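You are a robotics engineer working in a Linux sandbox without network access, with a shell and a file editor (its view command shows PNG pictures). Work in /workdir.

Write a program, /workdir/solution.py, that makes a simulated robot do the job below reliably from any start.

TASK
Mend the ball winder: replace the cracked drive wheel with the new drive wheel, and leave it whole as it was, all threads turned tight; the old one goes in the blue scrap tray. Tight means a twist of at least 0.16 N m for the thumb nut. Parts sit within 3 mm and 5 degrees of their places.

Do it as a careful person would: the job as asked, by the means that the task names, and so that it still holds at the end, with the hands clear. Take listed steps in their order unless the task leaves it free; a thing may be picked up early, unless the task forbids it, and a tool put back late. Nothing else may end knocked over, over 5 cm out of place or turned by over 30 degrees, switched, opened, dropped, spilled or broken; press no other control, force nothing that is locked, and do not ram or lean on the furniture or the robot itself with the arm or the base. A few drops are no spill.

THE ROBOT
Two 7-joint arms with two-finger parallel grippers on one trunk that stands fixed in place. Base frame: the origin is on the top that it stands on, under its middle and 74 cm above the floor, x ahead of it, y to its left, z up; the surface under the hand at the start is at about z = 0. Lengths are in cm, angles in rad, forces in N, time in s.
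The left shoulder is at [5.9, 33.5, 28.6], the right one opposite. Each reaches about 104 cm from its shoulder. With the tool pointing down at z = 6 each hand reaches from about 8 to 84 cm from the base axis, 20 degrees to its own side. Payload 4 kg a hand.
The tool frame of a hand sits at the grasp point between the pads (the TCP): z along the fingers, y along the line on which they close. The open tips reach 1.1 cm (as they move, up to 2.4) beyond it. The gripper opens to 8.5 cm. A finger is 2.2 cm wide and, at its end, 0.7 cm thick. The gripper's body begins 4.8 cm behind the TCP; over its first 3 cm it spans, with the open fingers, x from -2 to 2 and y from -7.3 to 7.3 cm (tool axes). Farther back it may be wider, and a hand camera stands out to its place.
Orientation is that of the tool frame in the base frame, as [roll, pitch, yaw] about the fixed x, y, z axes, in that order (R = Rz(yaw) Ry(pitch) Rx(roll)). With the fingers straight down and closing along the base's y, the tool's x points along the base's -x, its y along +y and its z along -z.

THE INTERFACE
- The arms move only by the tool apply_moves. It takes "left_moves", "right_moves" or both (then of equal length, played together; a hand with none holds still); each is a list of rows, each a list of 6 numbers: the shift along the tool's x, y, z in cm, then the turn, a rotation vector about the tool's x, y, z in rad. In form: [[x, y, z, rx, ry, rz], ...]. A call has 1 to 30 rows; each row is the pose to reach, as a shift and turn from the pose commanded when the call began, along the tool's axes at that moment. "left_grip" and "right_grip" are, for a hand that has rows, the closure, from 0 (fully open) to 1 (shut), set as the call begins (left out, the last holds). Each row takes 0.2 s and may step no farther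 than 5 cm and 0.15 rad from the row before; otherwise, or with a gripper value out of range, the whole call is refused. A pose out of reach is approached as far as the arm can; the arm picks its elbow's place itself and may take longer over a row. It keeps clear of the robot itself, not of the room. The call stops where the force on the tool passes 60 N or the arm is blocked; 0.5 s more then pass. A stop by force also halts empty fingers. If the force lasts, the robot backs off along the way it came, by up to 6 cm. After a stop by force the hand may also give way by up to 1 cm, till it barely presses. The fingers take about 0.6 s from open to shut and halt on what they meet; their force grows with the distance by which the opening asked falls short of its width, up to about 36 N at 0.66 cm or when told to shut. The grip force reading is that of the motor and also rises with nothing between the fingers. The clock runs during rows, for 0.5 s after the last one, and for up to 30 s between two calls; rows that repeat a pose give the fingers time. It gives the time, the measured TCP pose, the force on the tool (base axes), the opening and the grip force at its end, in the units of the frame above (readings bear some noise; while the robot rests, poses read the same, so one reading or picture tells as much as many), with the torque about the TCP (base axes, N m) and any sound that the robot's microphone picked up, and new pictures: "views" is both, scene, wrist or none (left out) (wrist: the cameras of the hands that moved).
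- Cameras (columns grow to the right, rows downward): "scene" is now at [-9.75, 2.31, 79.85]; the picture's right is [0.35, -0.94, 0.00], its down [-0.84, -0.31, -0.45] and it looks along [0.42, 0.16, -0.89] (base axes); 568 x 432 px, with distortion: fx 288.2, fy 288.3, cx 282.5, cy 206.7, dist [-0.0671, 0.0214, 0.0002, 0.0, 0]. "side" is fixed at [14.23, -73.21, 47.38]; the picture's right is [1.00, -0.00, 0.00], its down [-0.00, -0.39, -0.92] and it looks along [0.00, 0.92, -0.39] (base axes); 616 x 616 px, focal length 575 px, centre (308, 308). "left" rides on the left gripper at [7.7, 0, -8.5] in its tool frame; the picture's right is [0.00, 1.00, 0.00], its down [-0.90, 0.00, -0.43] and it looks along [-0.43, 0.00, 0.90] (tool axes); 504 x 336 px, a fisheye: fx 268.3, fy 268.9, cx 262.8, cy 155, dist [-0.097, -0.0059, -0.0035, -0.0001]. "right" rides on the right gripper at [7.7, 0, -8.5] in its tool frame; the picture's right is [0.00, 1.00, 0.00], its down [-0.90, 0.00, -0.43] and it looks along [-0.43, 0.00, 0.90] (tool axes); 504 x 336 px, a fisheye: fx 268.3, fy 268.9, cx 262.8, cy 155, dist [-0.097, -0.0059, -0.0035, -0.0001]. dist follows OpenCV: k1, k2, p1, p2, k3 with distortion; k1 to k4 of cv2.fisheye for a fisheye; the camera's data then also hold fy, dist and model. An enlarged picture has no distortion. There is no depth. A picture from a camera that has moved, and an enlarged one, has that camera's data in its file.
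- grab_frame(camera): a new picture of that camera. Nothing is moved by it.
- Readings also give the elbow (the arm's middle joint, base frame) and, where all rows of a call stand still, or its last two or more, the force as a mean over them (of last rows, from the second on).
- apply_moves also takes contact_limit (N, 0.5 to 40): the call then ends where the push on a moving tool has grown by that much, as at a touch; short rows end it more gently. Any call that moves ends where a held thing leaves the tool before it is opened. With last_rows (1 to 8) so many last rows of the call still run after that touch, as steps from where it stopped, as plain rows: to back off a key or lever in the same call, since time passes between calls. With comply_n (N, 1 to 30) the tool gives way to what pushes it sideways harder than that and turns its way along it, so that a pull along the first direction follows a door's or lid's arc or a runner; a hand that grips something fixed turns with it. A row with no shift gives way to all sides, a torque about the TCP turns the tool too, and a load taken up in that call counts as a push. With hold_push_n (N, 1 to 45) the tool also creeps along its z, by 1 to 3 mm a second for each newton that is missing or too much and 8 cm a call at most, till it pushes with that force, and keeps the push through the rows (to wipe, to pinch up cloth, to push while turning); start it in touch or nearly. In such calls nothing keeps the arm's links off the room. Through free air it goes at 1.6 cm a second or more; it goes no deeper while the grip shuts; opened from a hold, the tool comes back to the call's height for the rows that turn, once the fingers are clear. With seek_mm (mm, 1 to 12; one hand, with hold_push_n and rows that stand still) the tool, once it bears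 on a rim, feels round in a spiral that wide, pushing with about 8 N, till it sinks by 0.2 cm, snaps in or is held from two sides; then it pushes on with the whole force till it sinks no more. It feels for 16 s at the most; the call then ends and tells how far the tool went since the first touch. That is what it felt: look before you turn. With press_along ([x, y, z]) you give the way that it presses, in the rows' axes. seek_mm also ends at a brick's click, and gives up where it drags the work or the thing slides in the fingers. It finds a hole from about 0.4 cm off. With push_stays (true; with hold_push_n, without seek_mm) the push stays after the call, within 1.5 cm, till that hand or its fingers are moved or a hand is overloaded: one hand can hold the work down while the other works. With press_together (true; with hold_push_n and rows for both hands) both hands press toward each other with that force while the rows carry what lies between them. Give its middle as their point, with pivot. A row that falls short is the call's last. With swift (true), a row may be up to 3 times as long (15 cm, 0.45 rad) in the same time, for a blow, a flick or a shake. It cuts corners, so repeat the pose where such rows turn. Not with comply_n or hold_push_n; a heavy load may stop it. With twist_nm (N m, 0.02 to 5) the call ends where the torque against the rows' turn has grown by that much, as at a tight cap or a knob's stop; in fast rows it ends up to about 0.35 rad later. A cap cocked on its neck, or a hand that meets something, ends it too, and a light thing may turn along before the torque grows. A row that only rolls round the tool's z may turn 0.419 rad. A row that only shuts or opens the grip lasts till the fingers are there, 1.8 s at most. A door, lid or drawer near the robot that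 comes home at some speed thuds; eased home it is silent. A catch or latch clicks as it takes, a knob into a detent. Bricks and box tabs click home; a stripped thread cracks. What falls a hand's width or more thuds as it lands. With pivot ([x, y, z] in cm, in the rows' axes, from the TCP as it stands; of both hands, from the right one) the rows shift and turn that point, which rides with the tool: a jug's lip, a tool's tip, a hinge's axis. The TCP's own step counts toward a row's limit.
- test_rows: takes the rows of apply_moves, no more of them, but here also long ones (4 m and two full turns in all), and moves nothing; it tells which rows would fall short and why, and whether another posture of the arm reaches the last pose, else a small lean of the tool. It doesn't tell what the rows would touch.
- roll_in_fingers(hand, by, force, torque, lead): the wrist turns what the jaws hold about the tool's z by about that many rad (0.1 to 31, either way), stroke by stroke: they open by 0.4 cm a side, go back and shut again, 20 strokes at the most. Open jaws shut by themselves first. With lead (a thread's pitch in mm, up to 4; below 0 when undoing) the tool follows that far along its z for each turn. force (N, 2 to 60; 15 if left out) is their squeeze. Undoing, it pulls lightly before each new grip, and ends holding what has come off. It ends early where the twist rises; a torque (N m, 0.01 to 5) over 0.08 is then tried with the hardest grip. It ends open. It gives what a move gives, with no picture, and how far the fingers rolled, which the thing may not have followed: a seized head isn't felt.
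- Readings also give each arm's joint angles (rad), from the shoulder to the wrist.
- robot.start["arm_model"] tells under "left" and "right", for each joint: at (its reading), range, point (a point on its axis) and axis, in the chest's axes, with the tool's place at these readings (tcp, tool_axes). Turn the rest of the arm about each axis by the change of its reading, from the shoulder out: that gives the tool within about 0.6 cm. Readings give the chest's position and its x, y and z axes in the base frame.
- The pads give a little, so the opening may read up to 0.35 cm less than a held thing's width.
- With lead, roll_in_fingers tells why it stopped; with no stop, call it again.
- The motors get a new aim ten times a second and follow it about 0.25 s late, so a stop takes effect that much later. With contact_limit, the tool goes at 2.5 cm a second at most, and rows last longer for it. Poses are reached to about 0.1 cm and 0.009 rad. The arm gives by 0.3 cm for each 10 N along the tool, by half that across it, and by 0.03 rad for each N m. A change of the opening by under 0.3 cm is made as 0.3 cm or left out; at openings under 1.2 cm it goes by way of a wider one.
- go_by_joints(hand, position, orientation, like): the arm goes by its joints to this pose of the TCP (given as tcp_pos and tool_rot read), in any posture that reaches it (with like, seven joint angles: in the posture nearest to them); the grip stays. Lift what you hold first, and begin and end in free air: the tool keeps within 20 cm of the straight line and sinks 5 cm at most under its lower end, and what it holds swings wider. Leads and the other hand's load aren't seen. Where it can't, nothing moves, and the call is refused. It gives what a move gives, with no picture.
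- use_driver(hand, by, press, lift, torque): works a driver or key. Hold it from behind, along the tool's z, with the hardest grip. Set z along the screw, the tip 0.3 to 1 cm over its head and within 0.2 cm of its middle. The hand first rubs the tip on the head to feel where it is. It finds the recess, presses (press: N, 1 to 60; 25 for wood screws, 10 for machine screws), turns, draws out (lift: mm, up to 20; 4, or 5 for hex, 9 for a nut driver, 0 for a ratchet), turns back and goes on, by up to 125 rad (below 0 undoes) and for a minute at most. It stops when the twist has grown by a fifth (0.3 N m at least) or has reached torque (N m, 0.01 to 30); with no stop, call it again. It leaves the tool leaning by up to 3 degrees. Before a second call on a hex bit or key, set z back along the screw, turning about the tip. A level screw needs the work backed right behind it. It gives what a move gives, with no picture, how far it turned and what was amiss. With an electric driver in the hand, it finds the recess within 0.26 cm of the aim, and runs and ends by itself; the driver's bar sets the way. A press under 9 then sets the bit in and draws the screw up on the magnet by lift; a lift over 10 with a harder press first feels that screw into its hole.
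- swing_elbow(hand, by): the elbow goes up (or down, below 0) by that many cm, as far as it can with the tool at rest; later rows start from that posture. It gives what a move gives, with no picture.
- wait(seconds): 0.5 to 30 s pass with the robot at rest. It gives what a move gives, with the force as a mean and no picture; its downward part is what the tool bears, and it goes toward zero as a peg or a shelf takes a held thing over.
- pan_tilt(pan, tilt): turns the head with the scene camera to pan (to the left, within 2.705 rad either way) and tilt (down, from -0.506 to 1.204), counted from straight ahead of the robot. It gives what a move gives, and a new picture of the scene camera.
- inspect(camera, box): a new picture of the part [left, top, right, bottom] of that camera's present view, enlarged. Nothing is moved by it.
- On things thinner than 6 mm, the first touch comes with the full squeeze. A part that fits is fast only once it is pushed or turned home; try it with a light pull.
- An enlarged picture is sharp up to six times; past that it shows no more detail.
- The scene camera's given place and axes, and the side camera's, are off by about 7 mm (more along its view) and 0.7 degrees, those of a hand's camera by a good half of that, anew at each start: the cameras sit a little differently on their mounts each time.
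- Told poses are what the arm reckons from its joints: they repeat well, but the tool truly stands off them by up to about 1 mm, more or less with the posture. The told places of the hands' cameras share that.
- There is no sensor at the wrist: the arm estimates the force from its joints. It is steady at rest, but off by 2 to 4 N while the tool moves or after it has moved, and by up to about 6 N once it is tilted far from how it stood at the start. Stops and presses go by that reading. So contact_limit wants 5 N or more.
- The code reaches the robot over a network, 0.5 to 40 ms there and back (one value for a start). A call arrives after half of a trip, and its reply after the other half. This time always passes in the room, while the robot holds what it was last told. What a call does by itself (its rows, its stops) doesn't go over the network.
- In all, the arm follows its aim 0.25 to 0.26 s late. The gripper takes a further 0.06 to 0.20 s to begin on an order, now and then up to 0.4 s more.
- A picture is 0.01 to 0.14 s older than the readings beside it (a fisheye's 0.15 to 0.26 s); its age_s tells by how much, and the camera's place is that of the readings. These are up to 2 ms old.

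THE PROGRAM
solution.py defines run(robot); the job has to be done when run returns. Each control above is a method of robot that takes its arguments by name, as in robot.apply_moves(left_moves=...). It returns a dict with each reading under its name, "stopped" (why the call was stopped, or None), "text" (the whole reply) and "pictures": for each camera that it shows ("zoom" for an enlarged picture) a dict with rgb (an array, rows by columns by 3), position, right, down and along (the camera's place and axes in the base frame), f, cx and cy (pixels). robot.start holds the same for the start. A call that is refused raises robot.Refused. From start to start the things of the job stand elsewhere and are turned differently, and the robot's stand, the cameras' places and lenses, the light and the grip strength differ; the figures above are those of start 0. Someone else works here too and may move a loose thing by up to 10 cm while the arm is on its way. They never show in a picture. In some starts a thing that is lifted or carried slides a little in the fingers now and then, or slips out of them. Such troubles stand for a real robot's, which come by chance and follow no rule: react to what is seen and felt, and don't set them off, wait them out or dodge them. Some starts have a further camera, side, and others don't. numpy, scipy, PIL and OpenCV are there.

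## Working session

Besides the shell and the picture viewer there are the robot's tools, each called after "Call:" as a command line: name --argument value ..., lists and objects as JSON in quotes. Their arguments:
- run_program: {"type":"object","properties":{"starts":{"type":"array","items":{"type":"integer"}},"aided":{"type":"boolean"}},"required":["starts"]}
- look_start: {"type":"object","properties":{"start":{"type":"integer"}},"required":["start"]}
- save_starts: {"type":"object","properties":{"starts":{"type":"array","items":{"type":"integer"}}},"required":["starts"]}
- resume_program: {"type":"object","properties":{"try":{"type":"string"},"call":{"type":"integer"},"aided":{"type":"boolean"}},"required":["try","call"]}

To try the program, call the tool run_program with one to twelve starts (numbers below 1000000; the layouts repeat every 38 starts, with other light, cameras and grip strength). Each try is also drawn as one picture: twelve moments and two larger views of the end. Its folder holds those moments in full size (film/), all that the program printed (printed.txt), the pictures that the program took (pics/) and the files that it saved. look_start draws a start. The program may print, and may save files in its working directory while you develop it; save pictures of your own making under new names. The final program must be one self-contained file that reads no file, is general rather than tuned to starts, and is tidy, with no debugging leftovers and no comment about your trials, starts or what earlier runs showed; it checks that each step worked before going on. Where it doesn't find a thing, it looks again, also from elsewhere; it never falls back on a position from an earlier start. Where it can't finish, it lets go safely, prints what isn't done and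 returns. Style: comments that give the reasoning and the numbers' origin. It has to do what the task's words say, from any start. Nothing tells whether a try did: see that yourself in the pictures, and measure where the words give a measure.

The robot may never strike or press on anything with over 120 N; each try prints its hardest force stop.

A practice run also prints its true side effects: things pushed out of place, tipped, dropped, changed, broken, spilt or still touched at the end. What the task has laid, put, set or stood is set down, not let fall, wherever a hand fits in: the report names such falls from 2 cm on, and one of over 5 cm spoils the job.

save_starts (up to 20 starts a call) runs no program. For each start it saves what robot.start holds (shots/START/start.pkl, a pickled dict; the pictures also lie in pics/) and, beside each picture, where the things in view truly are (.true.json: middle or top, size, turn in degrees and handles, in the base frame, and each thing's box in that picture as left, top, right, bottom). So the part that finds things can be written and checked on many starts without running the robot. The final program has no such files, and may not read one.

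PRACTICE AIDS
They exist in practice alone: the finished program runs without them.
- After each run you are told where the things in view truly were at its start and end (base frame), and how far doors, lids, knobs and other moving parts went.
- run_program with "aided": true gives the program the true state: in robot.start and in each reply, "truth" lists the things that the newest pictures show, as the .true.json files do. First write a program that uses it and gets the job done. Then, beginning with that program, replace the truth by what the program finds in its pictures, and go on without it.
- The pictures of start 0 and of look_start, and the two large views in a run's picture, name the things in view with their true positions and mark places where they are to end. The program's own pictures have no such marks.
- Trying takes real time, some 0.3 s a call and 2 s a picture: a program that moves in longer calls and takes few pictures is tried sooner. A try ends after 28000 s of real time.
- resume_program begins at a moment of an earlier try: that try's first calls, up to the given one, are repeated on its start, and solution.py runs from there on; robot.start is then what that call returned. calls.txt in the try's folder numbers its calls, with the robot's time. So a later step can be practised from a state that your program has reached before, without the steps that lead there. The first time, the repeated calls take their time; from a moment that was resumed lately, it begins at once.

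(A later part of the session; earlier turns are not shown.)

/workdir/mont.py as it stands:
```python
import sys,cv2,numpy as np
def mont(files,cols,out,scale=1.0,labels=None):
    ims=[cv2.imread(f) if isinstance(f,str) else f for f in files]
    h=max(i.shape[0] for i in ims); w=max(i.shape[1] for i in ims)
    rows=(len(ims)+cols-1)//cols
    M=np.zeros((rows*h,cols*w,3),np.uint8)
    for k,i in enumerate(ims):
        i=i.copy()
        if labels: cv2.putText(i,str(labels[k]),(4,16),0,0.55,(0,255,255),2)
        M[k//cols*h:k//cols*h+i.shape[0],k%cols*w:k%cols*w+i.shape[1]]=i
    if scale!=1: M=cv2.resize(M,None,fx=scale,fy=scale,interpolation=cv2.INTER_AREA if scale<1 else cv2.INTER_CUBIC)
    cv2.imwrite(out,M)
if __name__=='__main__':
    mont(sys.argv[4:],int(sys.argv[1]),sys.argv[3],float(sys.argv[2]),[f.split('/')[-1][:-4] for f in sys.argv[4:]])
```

View /workdir/runs/005_start0/film.png

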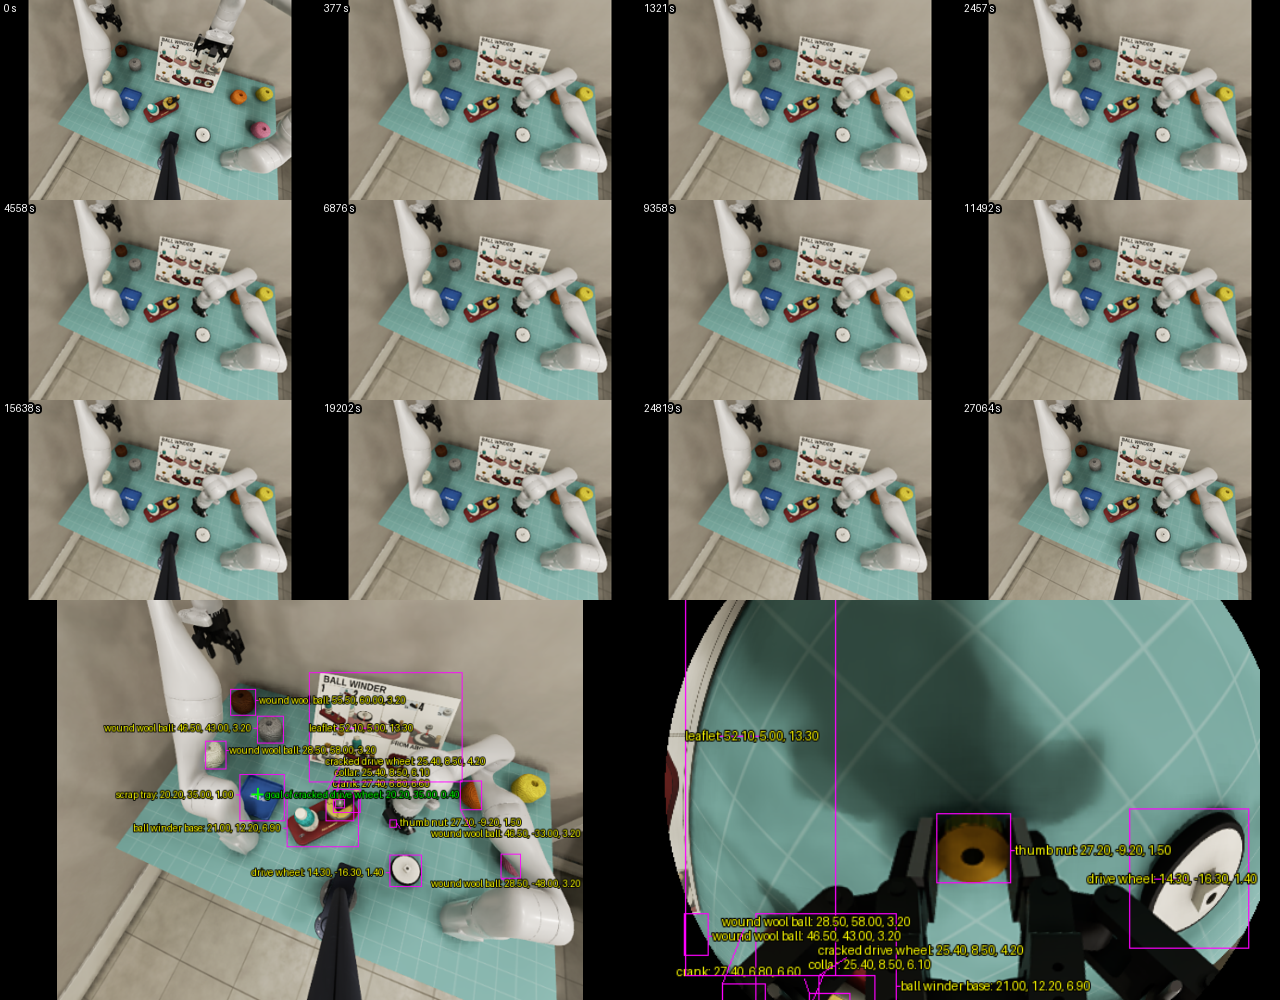

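```bash
cd /workdir; cat > lib2.py <<'E'
import numpy as np, cv2, time
from scipy.spatial.transform import Rotation as Rot
SH={'left':np.array([6,33.]),'right':np.array([6,-33.])}
def wrap(a): return (a+np.pi)%(2*np.pi)-np.pi
def rpy(r): return Rot.from_euler('xyz',r).as_matrix()
def head(R): return np.arctan2(R[0,1],-R[1,1])
def down(yaw,lean=0.):
    c,s=np.cos(yaw),np.sin(yaw)
    return np.array([[c,s,0],[s,-c,0],[0,0,-1.]])@Rot.from_rotvec([0,lean,0]).as_matrix()
def proj(c,P):
    P=np.atleast_2d(P)-c['position']
    x,y,z=P@c['right'],P@c['down'],P@c['along']
    m=c.get('model')
    if m=='fisheye':
        r=np.hypot(x,y)+1e-12; t=np.arctan2(r,z); k=c['dist']
        td=t*(1+k[0]*t**2+k[1]*t**4+k[2]*t**6+k[3]*t**8); a,b=x/r*td,y/r*td
    else:
        a,b=x/z,y/z
        if m=='radial':
            k=c['dist']; r2=a*a+b*b; g=1+k[0]*r2+k[1]*r2**2+k[4]*r2**3
            a,b=a*g+2*k[2]*a*b+k[3]*(r2+2*a*a),b*g+k[2]*(r2+2*b*b)+2*k[3]*a*b
    return np.c_[c['f']*a+c['cx'],c.get('fy',c['f'])*b+c['cy']]
class Fail(Exception): pass
class A:
    def __init__(s,robot,budget=300,secs=900):
        s.r=robot; s.last=robot.start; s.n=0; s.t0=time.time(); s.budget=budget; s.secs=secs; s.mount={}; s.real={}
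    def call(s,name,**k):
        s.n+=1
        if s.n>s.budget or time.time()-s.t0>s.secs: raise Fail('budget')
        t=time.time(); r=getattr(s.r,name)(**k); e=s.real.setdefault(name,[0,0.]); e[0]+=1; e[1]+=time.time()-t
        if 'left_tcp_pos' in r: s.last=r
        return r
    def pose(s,h): return np.array(s.last[h+'_tcp_pos']),rpy(s.last[h+'_tool_rot'])
    def az(s,h,p): return np.arctan2(*(np.array(p[:2])-SH[h])[::-1])
    def path(s,h,p,yaw,lean=0,step=3.,rs=0.14):
        p0,R0=s.pose(h); p=np.array(p,float); y0=head(R0)
        d=wrap(yaw-s.az(h,p))-wrap(y0-s.az(h,p0))+wrap(s.az(h,p)-s.az(h,p0))
        E=Rot.from_matrix(down(y0).T@R0).as_rotvec(); E1=np.array([0,lean,0])
        n=int(max(1,np.ceil(np.linalg.norm(p-p0)/step),np.ceil((abs(d)+np.linalg.norm(E1-E))/rs)))
        return [(p0+(p-p0)*t,down(y0+d*t)@Rot.from_rotvec(E+(E1-E)*t).as_matrix()) for t in np.arange(1,n+1)/n]
    @staticmethod
    def rows(base,P): return [[float(v) for v in np.r_[base[1].T@(p-base[0]),Rot.from_matrix(base[1].T@R).as_rotvec()]] for p,R in P]
    def go(s,h,p,yaw,lean=0,step=3.,grip=None,**kw):
        P=s.path(h,p,yaw,lean,step); base=s.pose(h)
        for i in range(0,len(P),20):
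            a={h+'_moves':s.rows(base,P[i:i+20])}
            if grip is not None: a[h+'_grip']=grip
            r=s.call('apply_moves',**a,**kw); base=P[i:i+20][-1]
            if r['stopped']: return r
            if np.linalg.norm(s.pose(h)[0]-base[0])>1 and 'hold_push_n' not in kw: brief(r,h,'SHORT'); raise Fail('short')
        return r
    def grip(s,h,gap): return s.call('apply_moves',**{h+'_moves':[[0]*6],h+'_grip':float(np.clip(1-gap/8.5,0,1))})
    def cam(s,h):
        p,R=s.pose(h)
        if h not in s.mount:
            s.mount[h]=s.call('grab_frame',camera=h)['pictures'][h],p,R
        c,p0,R0=s.mount[h]; Q=R@R0.T
        return dict(c,position=p+Q@(c['position']-p0),right=Q@c['right'],down=Q@c['down'],along=Q@c['along'])
    def snap(s,h,P,half=70):
        s.call('wait',seconds=0.5)
        u,v=proj(s.cam(h),P)[0]
        r=s.call('inspect',camera=h,box=[int(max(0,u-half)),int(max(0,v-half)),int(min(504,u+half)),int(min(336,v+half))])
        return r
def brief(r,h='right',tag=''):
    extra=[l for l in r['text'].split('\n') if not l.startswith(('time','left_','right_','chest','head')) and 'joints allow' not in l]
    print(tag,'t',r['time'],'p',r[h+'_tcp_pos'],'rot',r[h+'_tool_rot'],'F',r[h+'_force'],'T',r[h+'_ft_torque'],'gap',r[h+'_finger_gap'],r[h+'_finger_force'],'q',np.round(r[h+'_joint angles'],2).tolist(),'STOP' if r['stopped'] else '',r['stopped'] or '',extra or '')
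def truth(r,*names):
    print('   true',[(t['name'],t['centre'],t['yaw'],t['tilt']) for t in r.get('truth',[]) if t['name'] in names])
ALL=('thumb nut','ball winder base','crank','collar','cracked drive wheel','drive wheel')
def run(robot):
    a=A(robot)
    try: main(a)
    finally: print('real',a.real,time.time()-a.t0)
E
cat lib2.py > solution.py; cat >> solution.py <<'E'
def main(a):
    h='right'; yaw=np.radians(-40); X=[25.4,8.5]
    def to(xy,z,n=1,yaw=yaw,**k):
        for i in range(n): r=a.go(h,[*xy,z],yaw,**k)
        return r
    def put(xy,z,name,gap=5,yaw=yaw):
        to(xy,z+0.6,yaw=yaw); brief(to(xy,z-0.5,yaw=yaw,step=0.1,contact_limit=5),h,'put '+name)
        a.grip(h,gap); to(xy,z+3,yaw=yaw); truth(a.snap(h,[*xy,1],90),name); to(xy,13,yaw=yaw)
    p,R0=a.pose(h)
    a.go(h,[p[0],p[1],13],head(R0))
    brief(a.call('swing_elbow',hand=h,by=30),h,'swing')
    brief(to(X,13,2)); brief(a.call('swing_elbow',hand=h,by=30),h,'swing'); truth(a.snap(h,[*X,10],60),*ALL)
    to([30,-8],13); put([30,-8],2.6,'thumb nut')
    to(X,13); to(X,8.15,2); a.snap(h,[*X,7],60); brief(a.grip(h,0),h,'collar'); brief(to(X,13,step=0.5),h,'lifted'); truth(a.snap(h,[*X,10],60),'collar')
    to([34,-14],13); put([34,-14],2.55,'collar')
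    to(X,13); to(X,6.8,2); a.snap(h,[*X,5.6],90); brief(a.grip(h,0),h,'crank'); brief(to(X,13,step=0.5),h,'lifted'); truth(a.snap(h,[*X,10],110),'crank')
    to([31,-22],13); put([31,-22],2.6,'crank')
    a.grip(h,4); to(X,13); a.snap(h,[*X,5.6],70); to(X,6.8,2); a.snap(h,[*X,5.6],90); brief(a.grip(h,0),h,'wheel'); brief(to(X,13,step=0.5),h,'lifted'); truth(a.snap(h,[*X,10],110),'cracked drive wheel')
    to(X,22)
    a.call('inspect',camera='side',box=[325,310,425,410])
    r=a.call('test_rows',right_moves=a.rows(a.pose(h),[(np.array([10,0,8.]),down(yaw)),(np.array([20.2,35,22]),down(0.3)),(np.array([20.2,35,4]),down(0.3)),(np.array([20.2,45,4]),down(0.3))])); print({k:v for k,v in r.items() if k!='truth'})
    brief(to([20.2,35],22,yaw=0.3)); put([20.2,35],4.4,'cracked drive wheel',yaw=0.3)
    to([20.2,35],22,yaw=0.3); to(X,22); to(X,13); truth(a.snap(h,[*X,5],70),*ALL)
E
```

```text
(no output)
```

Call:
resume_program --try "004_start0" --call 35 --aided true

```text
start 0: the program crashed; ended at 251 s after 9 calls; force stops 0; side effects: ball winder nut is still touched; picture: runs/006_start0/film.png
truly, at the start (base frame, cm): ball winder base middle [21.0, 12.3, 6.9], turned -40.0 degrees; drive wheel middle [14.3, -16.3, 1.4], turned 150.0 degrees; crank middle [27.4, 6.8, 6.6], turned -40.0 degrees; collar middle [25.4, 8.5, 6.1], turned -40.0 degrees; thumb nut middle [25.4, 8.5, 7.2], turned -40.0 degrees; cracked drive wheel middle [25.4, 8.5, 4.2], turned -40.0 degrees; blue scrap tray top [20.2, 35.0, 0.4], turned -90.0 degrees; wound wool ball middle [55.5, 60.0, 3.2], turned 10.0 degrees; wound wool ball middle [46.5, 43.0, 3.2], turned -40.0 degrees; wound wool ball middle [28.5, 58.0, 3.2], turned -90.0 degrees; leaflet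 middle [52.1, 5.0, 13.3], turned -84.0 degrees
truly, at the end (base frame, cm): ball winder base middle [21.0, 12.2, 6.9], turned -40.0 degrees; drive wheel middle [14.3, -16.3, 1.4], turned 150.0 degrees; crank middle [27.4, 6.8, 6.6], turned -40.0 degrees; collar middle [25.4, 8.5, 6.1], turned -40.0 degrees; thumb nut middle [25.6, 6.4, 11.2], turned 127.0 degrees; cracked drive wheel middle [25.4, 8.5, 4.2], turned -40.0 degrees; blue scrap tray top [20.2, 35.0, 0.4], turned -90.0 degrees; leaflet middle [52.1, 5.0, 13.3], turned -84.0 degrees; wound wool ball middle [55.5, 60.0, 3.2], turned 10.0 degrees; wound wool ball middle [46.5, 43.0, 3.2], turned -40.0 degrees; scrap tray middle [20.2, 35.0, 1.0], turned -90.0 degrees; wound wool ball middle [28.5, 58.0, 3.2], turned -90.0 degrees
swing t 246.1 p [25.35, 8.65, 13.11] rot [-3.138, 0.0, -1.529] F [-0.8, 0.8, -0.4] T [0.02, -0.09, -0.16] gap 2.99 35.3 q [0.6, 0.73, -0.87, 1.71, 0.65, 1.02, 3.05]   ['right hand out of reach, approached as far as the arm can: row 1']
 t 248.8 p [25.27, 8.38, 12.96] rot [-3.14, -0.002, -0.962] F [0.9, 0.5, -0.2] T [-0.09, 0.13, -0.08] gap 2.99 35.8 q [0.54, 1.57, -2.05, 1.71, 1.5, 2.05, 3.06]   ['right hand out of reach, approached as far as the arm can: row 1 (row 1: joint 6, 7 at its end (1 is at the shoulder); short by 0.2 cm and 0.122 rad)']
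swing t 249.6 p [25.26, 8.39, 12.95] rot [-3.141, -0.002, -0.962] F [0.9, 0.6, -0.1] T [-0.1, 0.13, -0.09] gap 2.99 35.4 q [0.54, 1.57, -2.05, 1.71, 1.5, 2.05, 3.06]   ['right hand out of reach, approached as far as the arm can: row 1']
   true [('ball winder base', [21.0, 12.2, 6.9], -40.0, 0), ('drive wheel', [14.3, -16.3, 1.4], 150.0, 0), ('crank', [27.4, 6.8, 6.6], -40.0, 0), ('collar', [25.4, 8.5, 6.1], -40.0, 0), ('thumb nut', [25.3, 8.3, 11.1], 125.0, 1), ('cracked drive wheel', [25.4, 8.5, 4.2], -40.0, 0)]
SHORT t 251.4 p [25.54, 6.45, 12.99] rot [-3.141, -0.002, -0.935] F [-1.2, 1.1, -1.0] T [-0.16, -0.01, -0.13] gap 2.99 35.6 q [0.5, 1.57, -2.06, 1.77, 1.47, 2.05, 3.06]   ['right hand out of reach, approached as far as the arm can: row 1 (row 1: joint 6, 7 at its end (1 is at the shoulder); short by 0.9 cm and 0.017 rad)']
real {'apply_moves': [4, 5.626869201660156], 'swing_elbow': [2, 6.35787558555603], 'wait': [1, 1.206878900527954], 'grab_frame': [1, 0.8231005668640137], 'inspect': [1, 0.8486971855163574]} 14.889521837234497
Traceback (most recent call last):
  File "solution.py", line 72, in run
    try: main(a)
         ~~~~^^^
  File "solution.py", line 86, in main
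    to([30,-8],13); put([30,-8],2.6,'thumb nut')
    ~~^^^^^^^^^^^^
  File "solution.py", line 77, in to
    for i in range(n): r=a.go(h,[*xy,z],yaw,**k)
                         ~~~~^^^^^^^^^^^^^^^^^^^
  File "solution.py", line 50, in go
    if np.linalg.norm(s.pose(h)[0]-base[0])>1 and 'hold_push_n' not in kw: brief(r,h,'SHORT'); raise Fail('short')
                                                                                               ^^^^^^^^^^^^^^^^^^^
<run_path>.Fail: short
```

```bash
cd /workdir; d=$(ls -d runs/* | tail -1); cat $d/printed.txt | cut -c1-900; python3 mont.py 4 0.75 v/m.png $d/pics/*zoom*.png
```

```text
swing t 246.1 p [25.35, 8.65, 13.11] rot [-3.138, 0.0, -1.529] F [-0.8, 0.8, -0.4] T [0.02, -0.09, -0.16] gap 2.99 35.3 q [0.6, 0.73, -0.87, 1.71, 0.65, 1.02, 3.05]   ['right hand out of reach, approached as far as the arm can: row 1']
 t 248.8 p [25.27, 8.38, 12.96] rot [-3.14, -0.002, -0.962] F [0.9, 0.5, -0.2] T [-0.09, 0.13, -0.08] gap 2.99 35.8 q [0.54, 1.57, -2.05, 1.71, 1.5, 2.05, 3.06]   ['right hand out of reach, approached as far as the arm can: row 1 (row 1: joint 6, 7 at its end (1 is at the shoulder); short by 0.2 cm and 0.122 rad)']
swing t 249.6 p [25.26, 8.39, 12.95] rot [-3.141, -0.002, -0.962] F [0.9, 0.6, -0.1] T [-0.1, 0.13, -0.09] gap 2.99 35.4 q [0.54, 1.57, -2.05, 1.71, 1.5, 2.05, 3.06]   ['right hand out of reach, approached as far as the arm can: row 1']
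   true [('ball winder base', [21.0, 12.2, 6.9], -40.0, 0), ('drive wheel', [14.3, -16.3, 1.4], 150.0, 0), ('crank', [27.4, 6.8, 6.6], -40.0, 0), ('collar', [25.4, 8.5, 6.1], -40.0, 0), ('thumb nut', [25.3, 8.3, 11.1], 125.0, 1), ('cracked drive wheel', [25.4, 8.5, 4.2], -40.0, 0)]
SHORT t 251.4 p [25.54, 6.45, 12.99] rot [-3.141, -0.002, -0.935] F [-1.2, 1.1, -1.0] T [-0.16, -0.01, -0.13] gap 2.99 35.6 q [0.5, 1.57, -2.06, 1.77, 1.47, 2.05, 3.06]   ['right hand out of reach, approached as far as the arm can: row 1 (row 1: joint 6, 7 at its end (1 is at the shoulder); short by 0.9 cm and 0.017 rad)']
real {'apply_moves': [4, 5.626869201660156], 'swing_elbow': [2, 6.35787558555603], 'wait': [1, 1.206878900527954], 'grab_frame': [1, 0.8231005668640137], 'inspect': [1, 0.8486971855163574]} 14.889521837234497
Traceback (most recent call last):
  File "solution.py", line 72, in run
    try: main(a)
         ~~~~^^^
  File "solution.py", line 86, in main
    to([30,-8],13); put([30,-8],2.6,'thumb nut')
    ~~^^^^^^^^^^^^
  File "solution.py", line 77, in to
    for i in range(n): r=a.go(h,[*xy,z],yaw,**k)
                         ~~~~^^^^^^^^^^^^^^^^^^^
  File "solution.py", line 50, in go
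    if np.linalg.norm(s.pose(h)[0]-base[0])>1 and 'hold_push_n' not in kw: brief(r,h,'SHORT'); raise Fail('short')
                                                                                               ^^^^^^^^^^^^^^^^^^^
<run_path>.Fail: short
```

View /workdir/v/m.png

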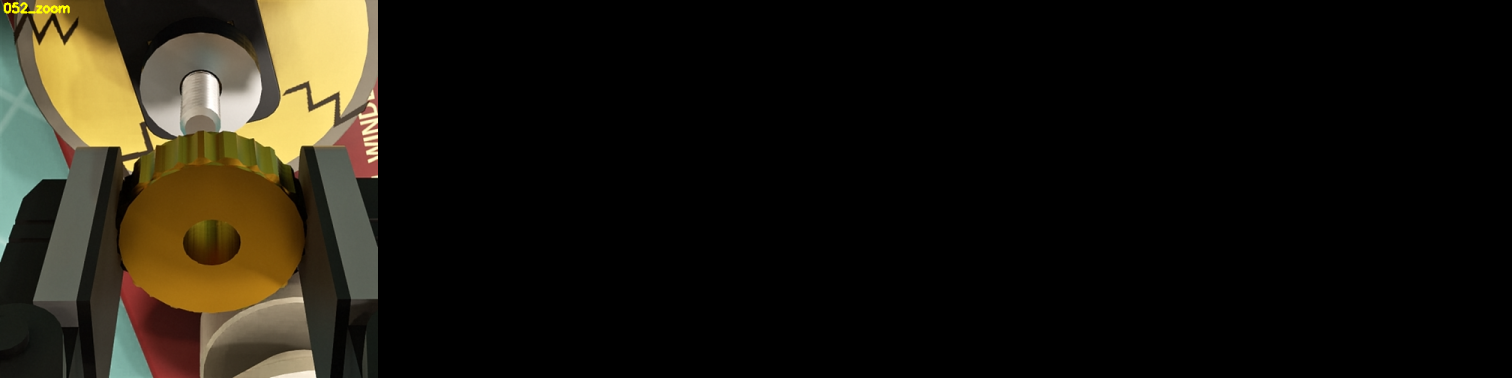

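```bash
cd /workdir; python3 - <<'E'
s=open('lib2.py').read()
s=s.replace("""        d=wrap(yaw-s.az(h,p))-wrap(y0-s.az(h,p0))+wrap(s.az(h,p)-s.az(h,p0))""","""        q=s.last[h+'_joint angles'][6]*(1 if h=='right' else -1); f0=q+wrap(y0-s.az(h,p0)-q)
        d=wrap(yaw-s.az(h,p))-f0+wrap(s.az(h,p)-s.az(h,p0))""")
s=s.replace("def brief(","""def roll(a,h,by,dz=0,grip=None,rs=0.4,**kw):
    n=int(np.ceil(abs(by)/rs)); k={h+'_moves':[[0,0,dz*(i+1)/n,0,0,by*(i+1)/n] for i in range(n)]}
    if grip is not None: k[h+'_grip']=grip
    return a.call('apply_moves',**k,**kw)
def brief(""")
open('lib2.py','w').write(s)
E
cat lib2.py > solution.py; cat >> solution.py <<'E'
def main(a):
    h='right'; yaw=np.radians(-40); X=[25.4,8.5]
    def to(xy,z,n=1,yaw=yaw,**k):
        for i in range(n): r=a.go(h,[*xy,z],yaw,**k)
        return r
    def put(xy,z,name,gap=5,yaw=yaw):
        to(xy,z+0.6,yaw=yaw); brief(to(xy,z-0.5,yaw=yaw,step=0.1,contact_limit=5),h,'put '+name)
        a.grip(h,gap); to(xy,z+3,yaw=yaw); truth(a.snap(h,[*xy,1],90),name); to(xy,13,yaw=yaw)
    sd=a.r.start['pictures']['side']
    def side(P,half):
        u,v=proj(sd,P)[0]; a.call('inspect',camera='side',box=[int(u-half),int(v-half),int(u+half),int(v+half)])
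    to([28,-10],30,yaw=np.pi); to([28,-10],22,yaw=np.pi); side([28,-10,30],130)
    to([28,-10],22,yaw=np.pi/2,grip=0.5); side([28,-10,30],130)
    r=a.call('test_rows',right_moves=a.rows(a.pose(h),[(np.array([10,0,8.]),down(np.pi/2)),(np.array([20.2,35,22]),down(0.3)),(np.array([20.2,35,4]),down(0.3)),(np.array([20.2,45,4]),down(0.3))])); print({k:v for k,v in r.items() if k!='truth'})
    to(X,20,yaw=np.pi/2)
    az=a.az(h,X)
    for f,z in ((1.9,18),(0.6,13),(-0.7,18),(-2.2,13)):
        to(X,z,yaw=az+f); a.snap(h,[*X,5],110)
    to(X,9.1,2,yaw=az-2.2)
    for i in range(9):
        brief(a.grip(h,0),h,'grip')
        brief(roll(a,h,-4.4,dz=-4.4*0.125/6.283),h,'undo')
        if i==8: break
        a.grip(h,3.9); roll(a,h,4.4)
        if i in (0,3,7): truth(a.snap(h,[*X,8],70),'thumb nut','ball winder base','crank')
    p,R=a.pose(h)
    brief(a.go(h,p+[0,0,1.5],head(R),step=0.2,contact_limit=6),h,'pull')
    truth(a.snap(h,[*X,9],70),'thumb nut','ball winder base','crank')
E
```

```text
(no output)
```

Call:
run_program --starts '[0]' --aided true

```text
start 0: the program ran to its end; ended at 113 s after 65 calls; force stops 0; side effects: ball winder nut is still touched; picture: runs/007_start0/film.png
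truly, at the start (base frame, cm): ball winder base middle [21.0, 12.3, 6.9], turned -40.0 degrees; drive wheel middle [14.3, -16.3, 1.4], turned 150.0 degrees; crank middle [27.4, 6.8, 6.6], turned -40.0 degrees; collar middle [25.4, 8.5, 6.1], turned -40.0 degrees; thumb nut middle [25.4, 8.5, 7.2], turned -40.0 degrees; cracked drive wheel middle [25.4, 8.5, 4.2], turned -40.0 degrees; blue scrap tray top [20.2, 35.0, 0.4], turned -90.0 degrees; wound wool ball middle [55.5, 60.0, 3.2], turned 10.0 degrees; wound wool ball middle [46.5, 43.0, 3.2], turned -40.0 degrees; wound wool ball middle [28.5, 58.0, 3.2], turned -90.0 degrees; leaflet middle [52.1, 5.0, 13.3], turned -84.0 degrees
truly, at the end (base frame, cm): ball winder base middle [21.0, 12.2, 6.9], turned -40.0 degrees; drive wheel middle [14.3, -16.3, 1.4], turned 150.0 degrees; crank middle [27.4, 6.8, 6.6], turned -40.0 degrees; collar middle [25.4, 8.5, 6.1], turned -40.0 degrees; thumb nut middle [25.4, 8.5, 9.5], turned 33.0 degrees; cracked drive wheel middle [25.4, 8.5, 4.2], turned -40.0 degrees; blue scrap tray top [20.2, 35.0, 0.4], turned -90.0 degrees; leaflet middle [52.1, 5.0, 13.3], turned -84.0 degrees; wound wool ball middle [55.5, 60.0, 3.2], turned 10.0 degrees; wound wool ball middle [46.5, 43.0, 3.2], turned -40.0 degrees; scrap tray middle [20.2, 35.0, 1.0], turned -90.0 degrees; wound wool ball middle [28.5, 58.0, 3.2], turned -90.0 degrees
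6.1 q [0.48, 0.97, -1.18, 1.74, 0.99, 1.15, 1.36]   
   true [('ball winder base', [21.0, 12.2, 6.9], -40.0, 0), ('crank', [27.4, 6.8, 6.6], -40.0, 0), ('thumb nut', [25.4, 8.5, 7.6], -119.0, 0)]
grip t 65.9 p [25.36, 8.6, 9.51] rot [3.14, 0.0, -1.068] F [-3.3, -1.2, 0.1] T [0.17, -0.17, -0.18] gap 2.93 35.9 q [1.82, 0.89, 1.17, 1.79, -0.92, 1.12, -1.39]   
undo t 69.6 p [25.36, 8.59, 9.51] rot [3.138, 0.004, -2.949] F [-1.9, -0.1, -0.2] T [-0.05, 0.08, -0.02] gap 2.75 35.5 q [0.5, 0.92, -1.1, 1.75, 0.93, 1.09, 1.4]   
grip t 75.5 p [25.36, 8.6, 9.55] rot [3.14, 0.002, -1.07] F [-0.5, -0.2, -0.7] T [-0.01, 0.04, -0.12] gap 2.97 35.6 q [1.79, 0.86, 1.11, 1.79, -0.88, 1.08, -1.42]   
undo t 79.3 p [25.38, 8.56, 9.61] rot [-3.141, 0.002, -2.953] F [-1.3, 0.4, -0.5] T [-0.05, 0.11, -0.14] gap 2.97 34.7 q [0.5, 0.92, -1.1, 1.74, 0.93, 1.1, 1.4]   
grip t 85.3 p [25.35, 8.62, 9.67] rot [3.142, 0.0, -1.07] F [1.2, -0.4, 1.1] T [0.18, 0.25, -0.03] gap 2.93 35.7 q [1.8, 0.86, 1.11, 1.79, -0.87, 1.08, -1.43]   
undo t 89.1 p [25.36, 8.57, 9.71] rot [3.138, 0.002, -2.951] F [-1.5, 1.1, -1.4] T [-0.15, -0.09, -0.06] gap 2.75 35.9 q [0.5, 0.92, -1.11, 1.74, 0.93, 1.09, 1.4]   
grip t 95.2 p [25.32, 8.62, 9.78] rot [3.14, 0.002, -1.068] F [-1.0, -0.5, 0.4] T [0.02, 0.04, -0.09] gap 2.97 36.1 q [1.83, 0.92, 1.22, 1.79, -0.95, 1.16, -1.37]   
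undo t 98.9 p [25.43, 8.59, 9.81] rot [3.142, 0.0, -2.948] F [-2.1, -3.5, -0.2] T [-0.21, -0.05, -0.23] gap 2.97 35.5 q [0.47, 0.99, -1.22, 1.74, 1.01, 1.18, 1.35]   
   true [('ball winder base', [21.0, 12.2, 6.9], -40.0, 0), ('crank', [27.4, 6.8, 6.6], -40.0, 0), ('thumb nut', [25.4, 8.5, 7.9], 151.0, 0)]
grip t 105.9 p [25.36, 8.6, 9.84] rot [3.14, -0.002, -1.066] F [0.4, -0.1, 0.7] T [-0.11, 0.21, -0.09] gap 2.93 35.4 q [1.81, 0.88, 1.16, 1.79, -0.9, 1.12, -1.4]   
undo t 109.6 p [25.39, 8.57, 9.9] rot [3.14, 0.0, -2.946] F [-0.7, 0.4, 0.5] T [-0.1, -0.02, -0.13] gap 2.75 36.0 q [0.5, 0.92, -1.12, 1.74, 0.93, 1.11, 1.41]   
pull t 111.7 p [25.39, 8.57, 11.38] rot [3.14, 0.0, -2.951] F [-0.3, 0.7, -1.0] T [-0.16, 0.07, -0.16] gap 2.75 35.9 q [0.49, 0.9, -1.13, 1.72, 0.9, 1.13, 1.43]   
   true [('ball winder base', [21.0, 12.2, 6.9], -40.0, 0), ('crank', [27.4, 6.8, 6.6], -40.0, 0), ('thumb nut', [25.4, 8.5, 9.5], 33.0, 0)]
real {'apply_moves': [45, 158.43397498130798], 'inspect': [10, 8.847905397415161], 'test_rows': [1, 0.3747222423553467], 'wait': [8, 7.109671115875244], 'grab_frame': [1, 0.9685897827148438]} 175.7694811820984
```

```bash
cd /workdir; d=$(ls -d runs/* | tail -1); cat $d/printed.txt | cut -c1-1200; python3 mont.py 4 0.75 v/m.png $d/pics/*zoom*.png
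```

```text
{'stopped': None, 'text': 'right hand would fall short: row 2, 3, 4 (row 2: the arm would meet the other arm; short by 10.7 cm and 0.349 rad; no clear posture reaches the last pose from here; it does with the tool turned by [0.506, 0.157, 0.0] rad about the base axes)', 'right hand would fall short': 'row 2, 3, 4 (row 2: the arm would meet the other arm; short by 10.7 cm and 0.349 rad; no clear posture reaches the last pose from here; it does with the tool turned by [0.506, 0.157, 0.0] rad about the base axes)', 'pictures': {}}
grip t 25.0 p [25.38, 8.62, 9.13] rot [3.14, 0.0, -1.073] F [0.2, 1.3, 1.8] T [-0.1, 0.02, -0.04] gap 2.79 36.1 q [1.57, 0.69, 0.68, 1.78, -0.55, 0.87, -1.71]   
undo t 28.9 p [25.36, 8.59, 9.2] rot [3.14, 0.002, -2.953] F [-1.4, -0.2, -1.0] T [0.01, -0.02, -0.03] gap 2.75 35.7 q [0.48, 0.97, -1.17, 1.74, 0.99, 1.14, 1.36]   
   true [('ball winder base', [21.0, 12.2, 6.9], -40.0, 0), ('crank', [27.4, 6.8, 6.6], -40.0, 0), ('thumb nut', [25.4, 8.5, 7.3], -148.0, 0)]
grip t 35.9 p [25.41, 8.57, 9.16] rot [3.14, 0.002, -1.068] F [0.7, 1.3, 0.6] T [-0.07, 0.13, 0.05] gap 2.97 35.8 q [1.82, 0.92, 1.2, 1.8, -0.95, 1.14, -1.36]   
undo t 39.5 p [25.36, 8.57, 9.24] rot [3.142, -0.002, -2.95] F [-2.3, -0.3, 0.6] T [0.01, -0.01, -0.05] gap 2.97 36.3 q [0.48, 0.97, -1.17, 1.74, 0.99, 1.14, 1.36]   
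grip t 45.4 p [25.36, 8.61, 9.28] rot [3.14, 0.0, -1.068] F [-1.3, -1.2, 0.4] T [0.14, -0.06, 0.01] gap 2.88 35.6 q [1.83, 0.92, 1.2, 1.79, -0.95, 1.14, -1.37]   
undo t 49.1 p [25.34, 8.58, 9.34] rot [3.138, 0.004, -2.953] F [-3.0, 1.1, 0.2] T [-0.11, -0.26, -0.14] gap 2.75 35.9 q [0.49, 0.96, -1.15, 1.75, 0.98, 1.12, 1.37]   
grip t 55.0 p [25.38, 8.61, 9.37] rot [3.14, -0.002, -1.072] F [-0.1, 0.4, 0.1] T [-0.04, 0.04, -0.1] gap 2.97 36.2 q [1.81, 0.88, 1.14, 1.79, -0.9, 1.11, -1.41]   
undo t 58.8 p [25.36, 8.58, 9.42] rot [3.14, 0.0, -2.951] F [-1.1, -1.5, 0.6] T [0.1, 0.07, -0.06] gap 2.97 36.1 q [0.48, 0.97, -1.18, 1.74, 0.99, 1.15, 1.36]   
   true [('ball winder base', [21.0, 12.2, 6.9], -40.0, 0), ('crank', [27.4, 6.8, 6.6], -40.0, 0), ('thumb nut', [25.4, 8.5, 7.6], -119.0, 0)]
grip t 65.9 p [25.36, 8.6, 9.51] rot [3.14, 0.0, -1.068] F [-3.3, -1.2, 0.1] T [0.17, -0.17, -0.18] gap 2.93 35.9 q [1.82, 0.89, 1.17, 1.79, -0.92, 1.12, -1.39]   
undo t 69.6 p [25.36, 8.59, 9.51] rot [3.138, 0.004, -2.949] F [-1.9, -0.1, -0.2] T [-0.05, 0.08, -0.02] gap 2.75 35.5 q [0.5, 0.92, -1.1, 1.75, 0.93, 1.09, 1.4]   
grip t 75.5 p [25.36, 8.6, 9.55] rot [3.14, 0.002, -1.07] F [-0.5, -0.2, -0.7] T [-0.01, 0.04, -0.12] gap 2.97 35.6 q [1.79, 0.86, 1.11, 1.79, -0.88, 1.08, -1.42]   
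undo t 79.3 p [25.38, 8.56, 9.61] rot [-3.141, 0.002, -2.953] F [-1.3, 0.4, -0.5] T [-0.05, 0.11, -0.14] gap 2.97 34.7 q [0.5, 0.92, -1.1, 1.74, 0.93, 1.1, 1.4]   
grip t 85.3 p [25.35, 8.62, 9.67] rot [3.142, 0.0, -1.07] F [1.2, -0.4, 1.1] T [0.18, 0.25, -0.03] gap 2.93 35.7 q [1.8, 0.86, 1.11, 1.79, -0.87, 1.08, -1.43]   
undo t 89.1 p [25.36, 8.57, 9.71] rot [3.138, 0.002, -2.951] F [-1.5, 1.1, -1.4] T [-0.15, -0.09, -0.06] gap 2.75 35.9 q [0.5, 0.92, -1.11, 1.74, 0.93, 1.09, 1.4]   
grip t 95.2 p [25.32, 8.62, 9.78] rot [3.14, 0.002, -1.068] F [-1.0, -0.5, 0.4] T [0.02, 0.04, -0.09] gap 2.97 36.1 q [1.83, 0.92, 1.22, 1.79, -0.95, 1.16, -1.37]   
undo t 98.9 p [25.43, 8.59, 9.81] rot [3.142, 0.0, -2.948] F [-2.1, -3.5, -0.2] T [-0.21, -0.05, -0.23] gap 2.97 35.5 q [0.47, 0.99, -1.22, 1.74, 1.01, 1.18, 1.35]   
   true [('ball winder base', [21.0, 12.2, 6.9], -40.0, 0), ('crank', [27.4, 6.8, 6.6], -40.0, 0), ('thumb nut', [25.4, 8.5, 7.9], 151.0, 0)]
grip t 105.9 p [25.36, 8.6, 9.84] rot [3.14, -0.002, -1.066] F [0.4, -0.1, 0.7] T [-0.11, 0.21, -0.09] gap 2.93 35.4 q [1.81, 0.88, 1.16, 1.79, -0.9, 1.12, -1.4]   
undo t 109.6 p [25.39, 8.57, 9.9] rot [3.14, 0.0, -2.946] F [-0.7, 0.4, 0.5] T [-0.1, -0.02, -0.13] gap 2.75 36.0 q [0.5, 0.92, -1.12, 1.74, 0.93, 1.11, 1.41]   
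pull t 111.7 p [25.39, 8.57, 11.38] rot [3.14, 0.0, -2.951] F [-0.3, 0.7, -1.0] T [-0.16, 0.07, -0.16] gap 2.75 35.9 q [0.49, 0.9, -1.13, 1.72, 0.9, 1.13, 1.43]   
   true [('ball winder base', [21.0, 12.2, 6.9], -40.0, 0), ('crank', [27.4, 6.8, 6.6], -40.0, 0), ('thumb nut', [25.4, 8.5, 9.5], 33.0, 0)]
real {'apply_moves': [45, 158.43397498130798], 'inspect': [10, 8.847905397415161], 'test_rows': [1, 0.3747222423553467], 'wait': [8, 7.109671115875244], 'grab_frame': [1, 0.9685897827148438]} 175.7694811820984
```

View /workdir/v/m.png

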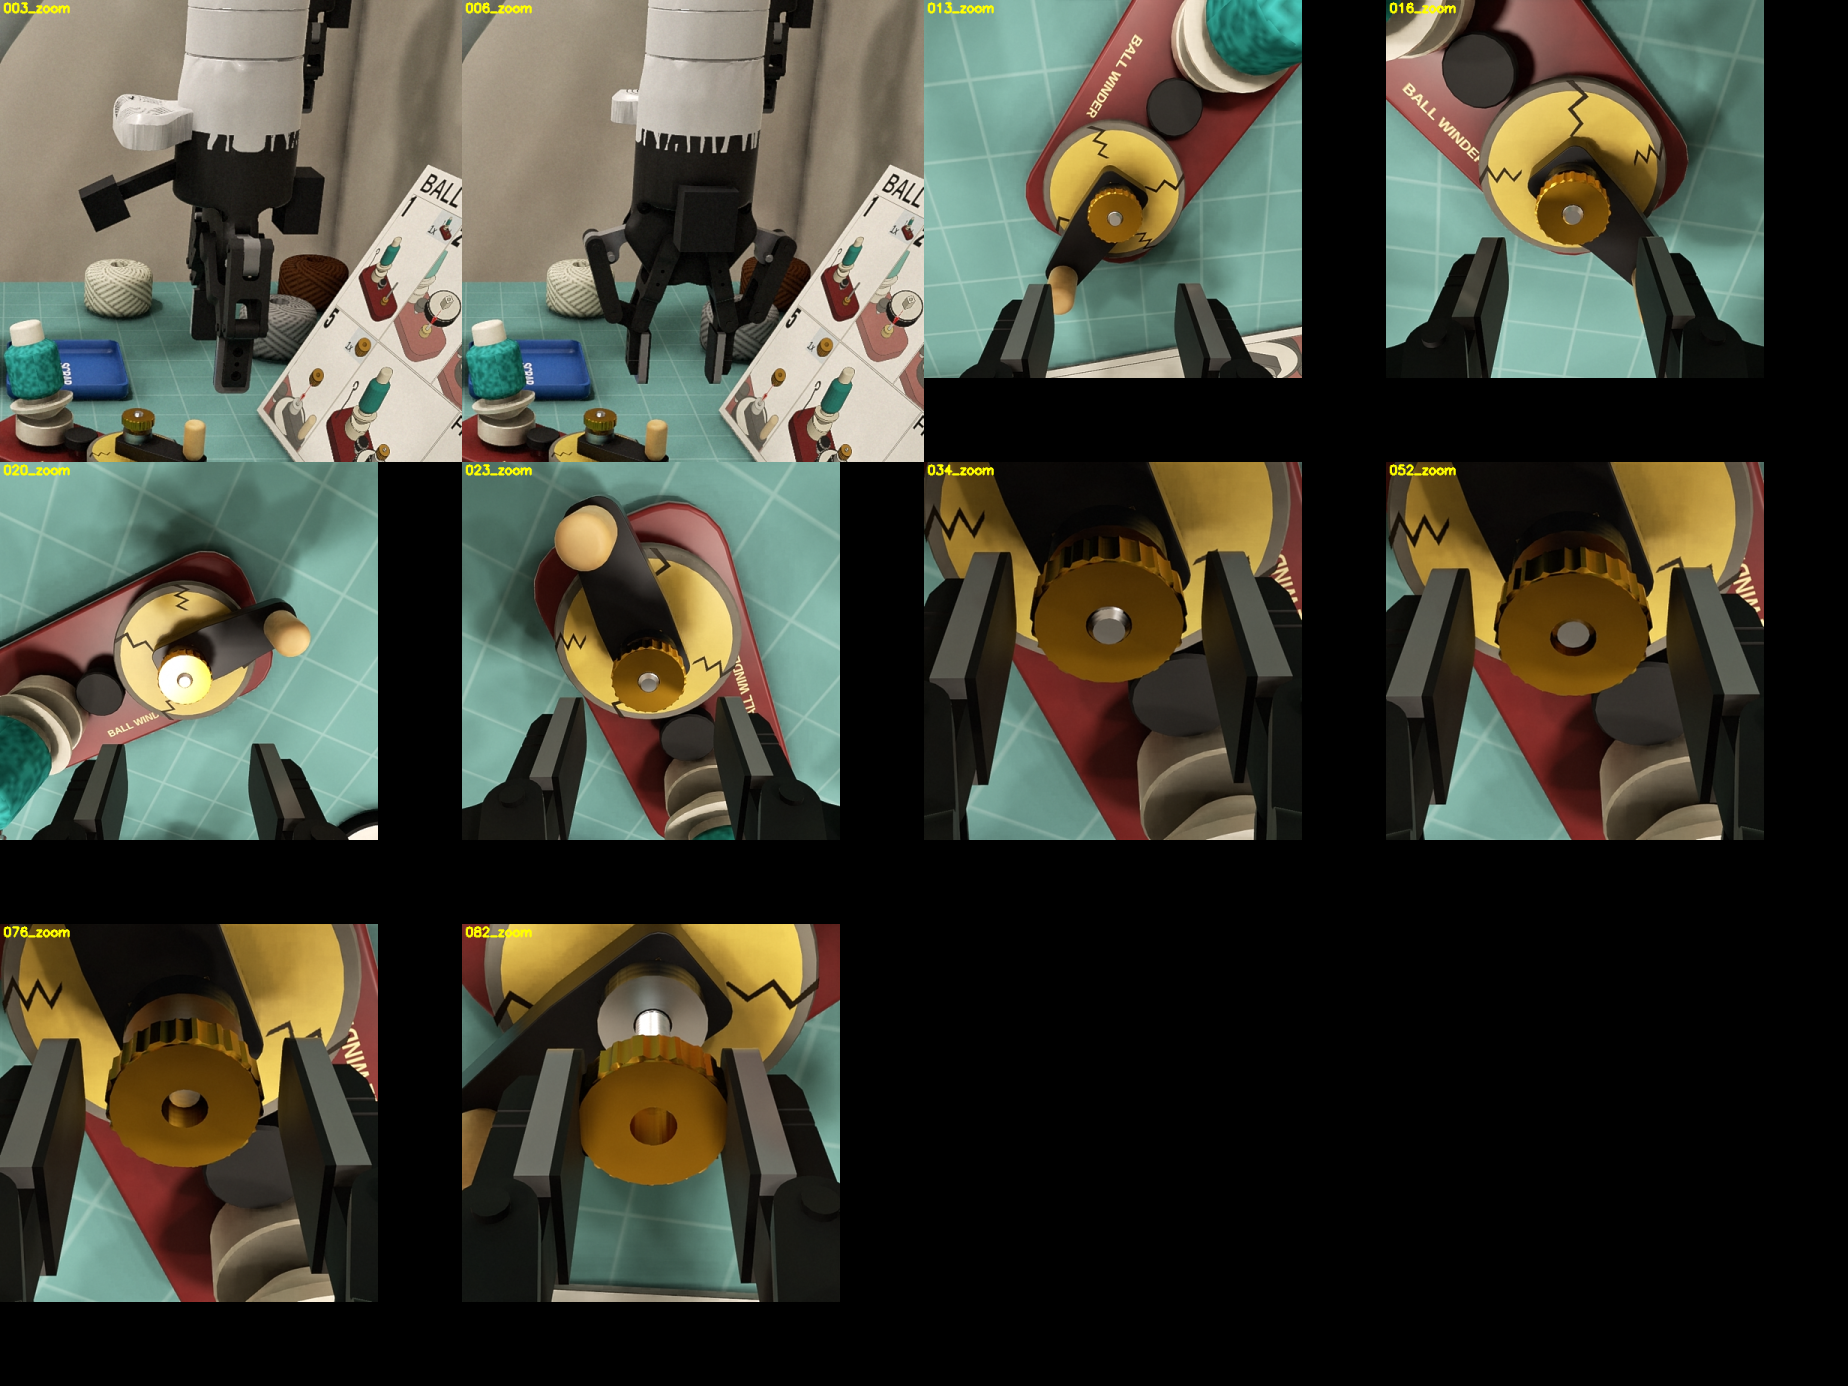

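```bash
cd /workdir; cat lib2.py > solution.py; cat >> solution.py <<'E'
def main(a):
    a.secs=1500; a.budget=400
    h='right'; yaw=np.radians(-40); X=[25.4,8.5]
    def tcp(xy,z,yaw,lean):
        # z: height of the lowest corner of the tips
        R=down(yaw,lean); return np.array([*xy,z+0.65*np.cos(lean)+1.1*abs(np.sin(lean))])-1.73*R[:,2]
    def to(xy,z,n=1,yaw=yaw,lean=0,**k):
        for i in range(n): r=a.go(h,tcp(xy,z,yaw,lean),yaw,lean,**k)
        return r
    def put(xy,z,name,gap=5,**k):
        to(xy,z+0.5,**k); brief(to(xy,z-0.5,step=0.15,contact_limit=5,**k),h,'put '+name)
        a.grip(h,gap); to(xy,z+3,**k); truth(a.snap(h,[*xy,1],100),name); to(xy,11,**k)
    def take(xy,z,name,half=70,**k):
        to(xy,11,**k); to(xy,z,2,**k); brief(a.grip(h,0),h,name); brief(to(xy,10,step=1,**k),h,'lifted'); truth(a.snap(h,[*xy,10],half),name)
    p,R0=a.pose(h); a.go(h,[p[0],p[1],13],head(R0))
    a.go('left',[35,50,38],np.pi/2)
    to([30,-8],11); put([30,-8],0.2,'thumb nut')
    take(X,5.75,'collar',60); to([35,-14],11); put([35,-14],0.15,'collar')
    take(X,4.4,'crank',110); to([31,-24],11); put([31,-24],0.2,'crank')
    a.grip(h,4); to(X,11); a.snap(h,[*X,5.6],90); to(X,11,yaw=np.radians(50)); a.snap(h,[*X,5.6],90)
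    to([30,-10],20,yaw=0); a.go(h,[34,-48,38],0)
    h='left'; k=dict(yaw=yaw,lean=-0.42)
    to([30,30],25,yaw=0,grip=0.5); to(X,22,**k); take(X,4.35,'cracked drive wheel',120,**k); to(X,18,**k)
    a.call('inspect',camera='side',box=[325,310,425,410])
    k=dict(yaw=0.1,lean=-0.42)
    brief(to([22,35],18,**k),h); put([20.2,35],1.95,'cracked drive wheel',**k)
    a.go('left',[35,50,38],np.pi/2)
    h='right'
    to([30,-10],20,yaw=0); to(X,18); to(X,11); truth(a.snap(h,[*X,5],90),*ALL);  to(X,11,yaw=np.radians(50)); a.snap(h,[*X,5.6],90)
    k=dict(yaw=np.radians(60),lean=-0.3); W=[14.3,-16.3]
    to(W,11,**k); to(W,5,**k); a.snap(h,[*W,2],110); take(W,1.55,'drive wheel',120,**k)
    to(W,12,**k)
    k=dict(yaw=np.radians(50),lean=-0.3); to(X,12,**k); brief(to(X,10.1,3,**k)); truth(a.snap(h,[*X,10],120),'drive wheel')
    brief(to(X,3.9,step=0.25,contact_limit=6,**k),h,'wheel on'); truth(a.snap(h,[*X,5],120),'drive wheel','ball winder base')
E
```

```text
(no output)
```

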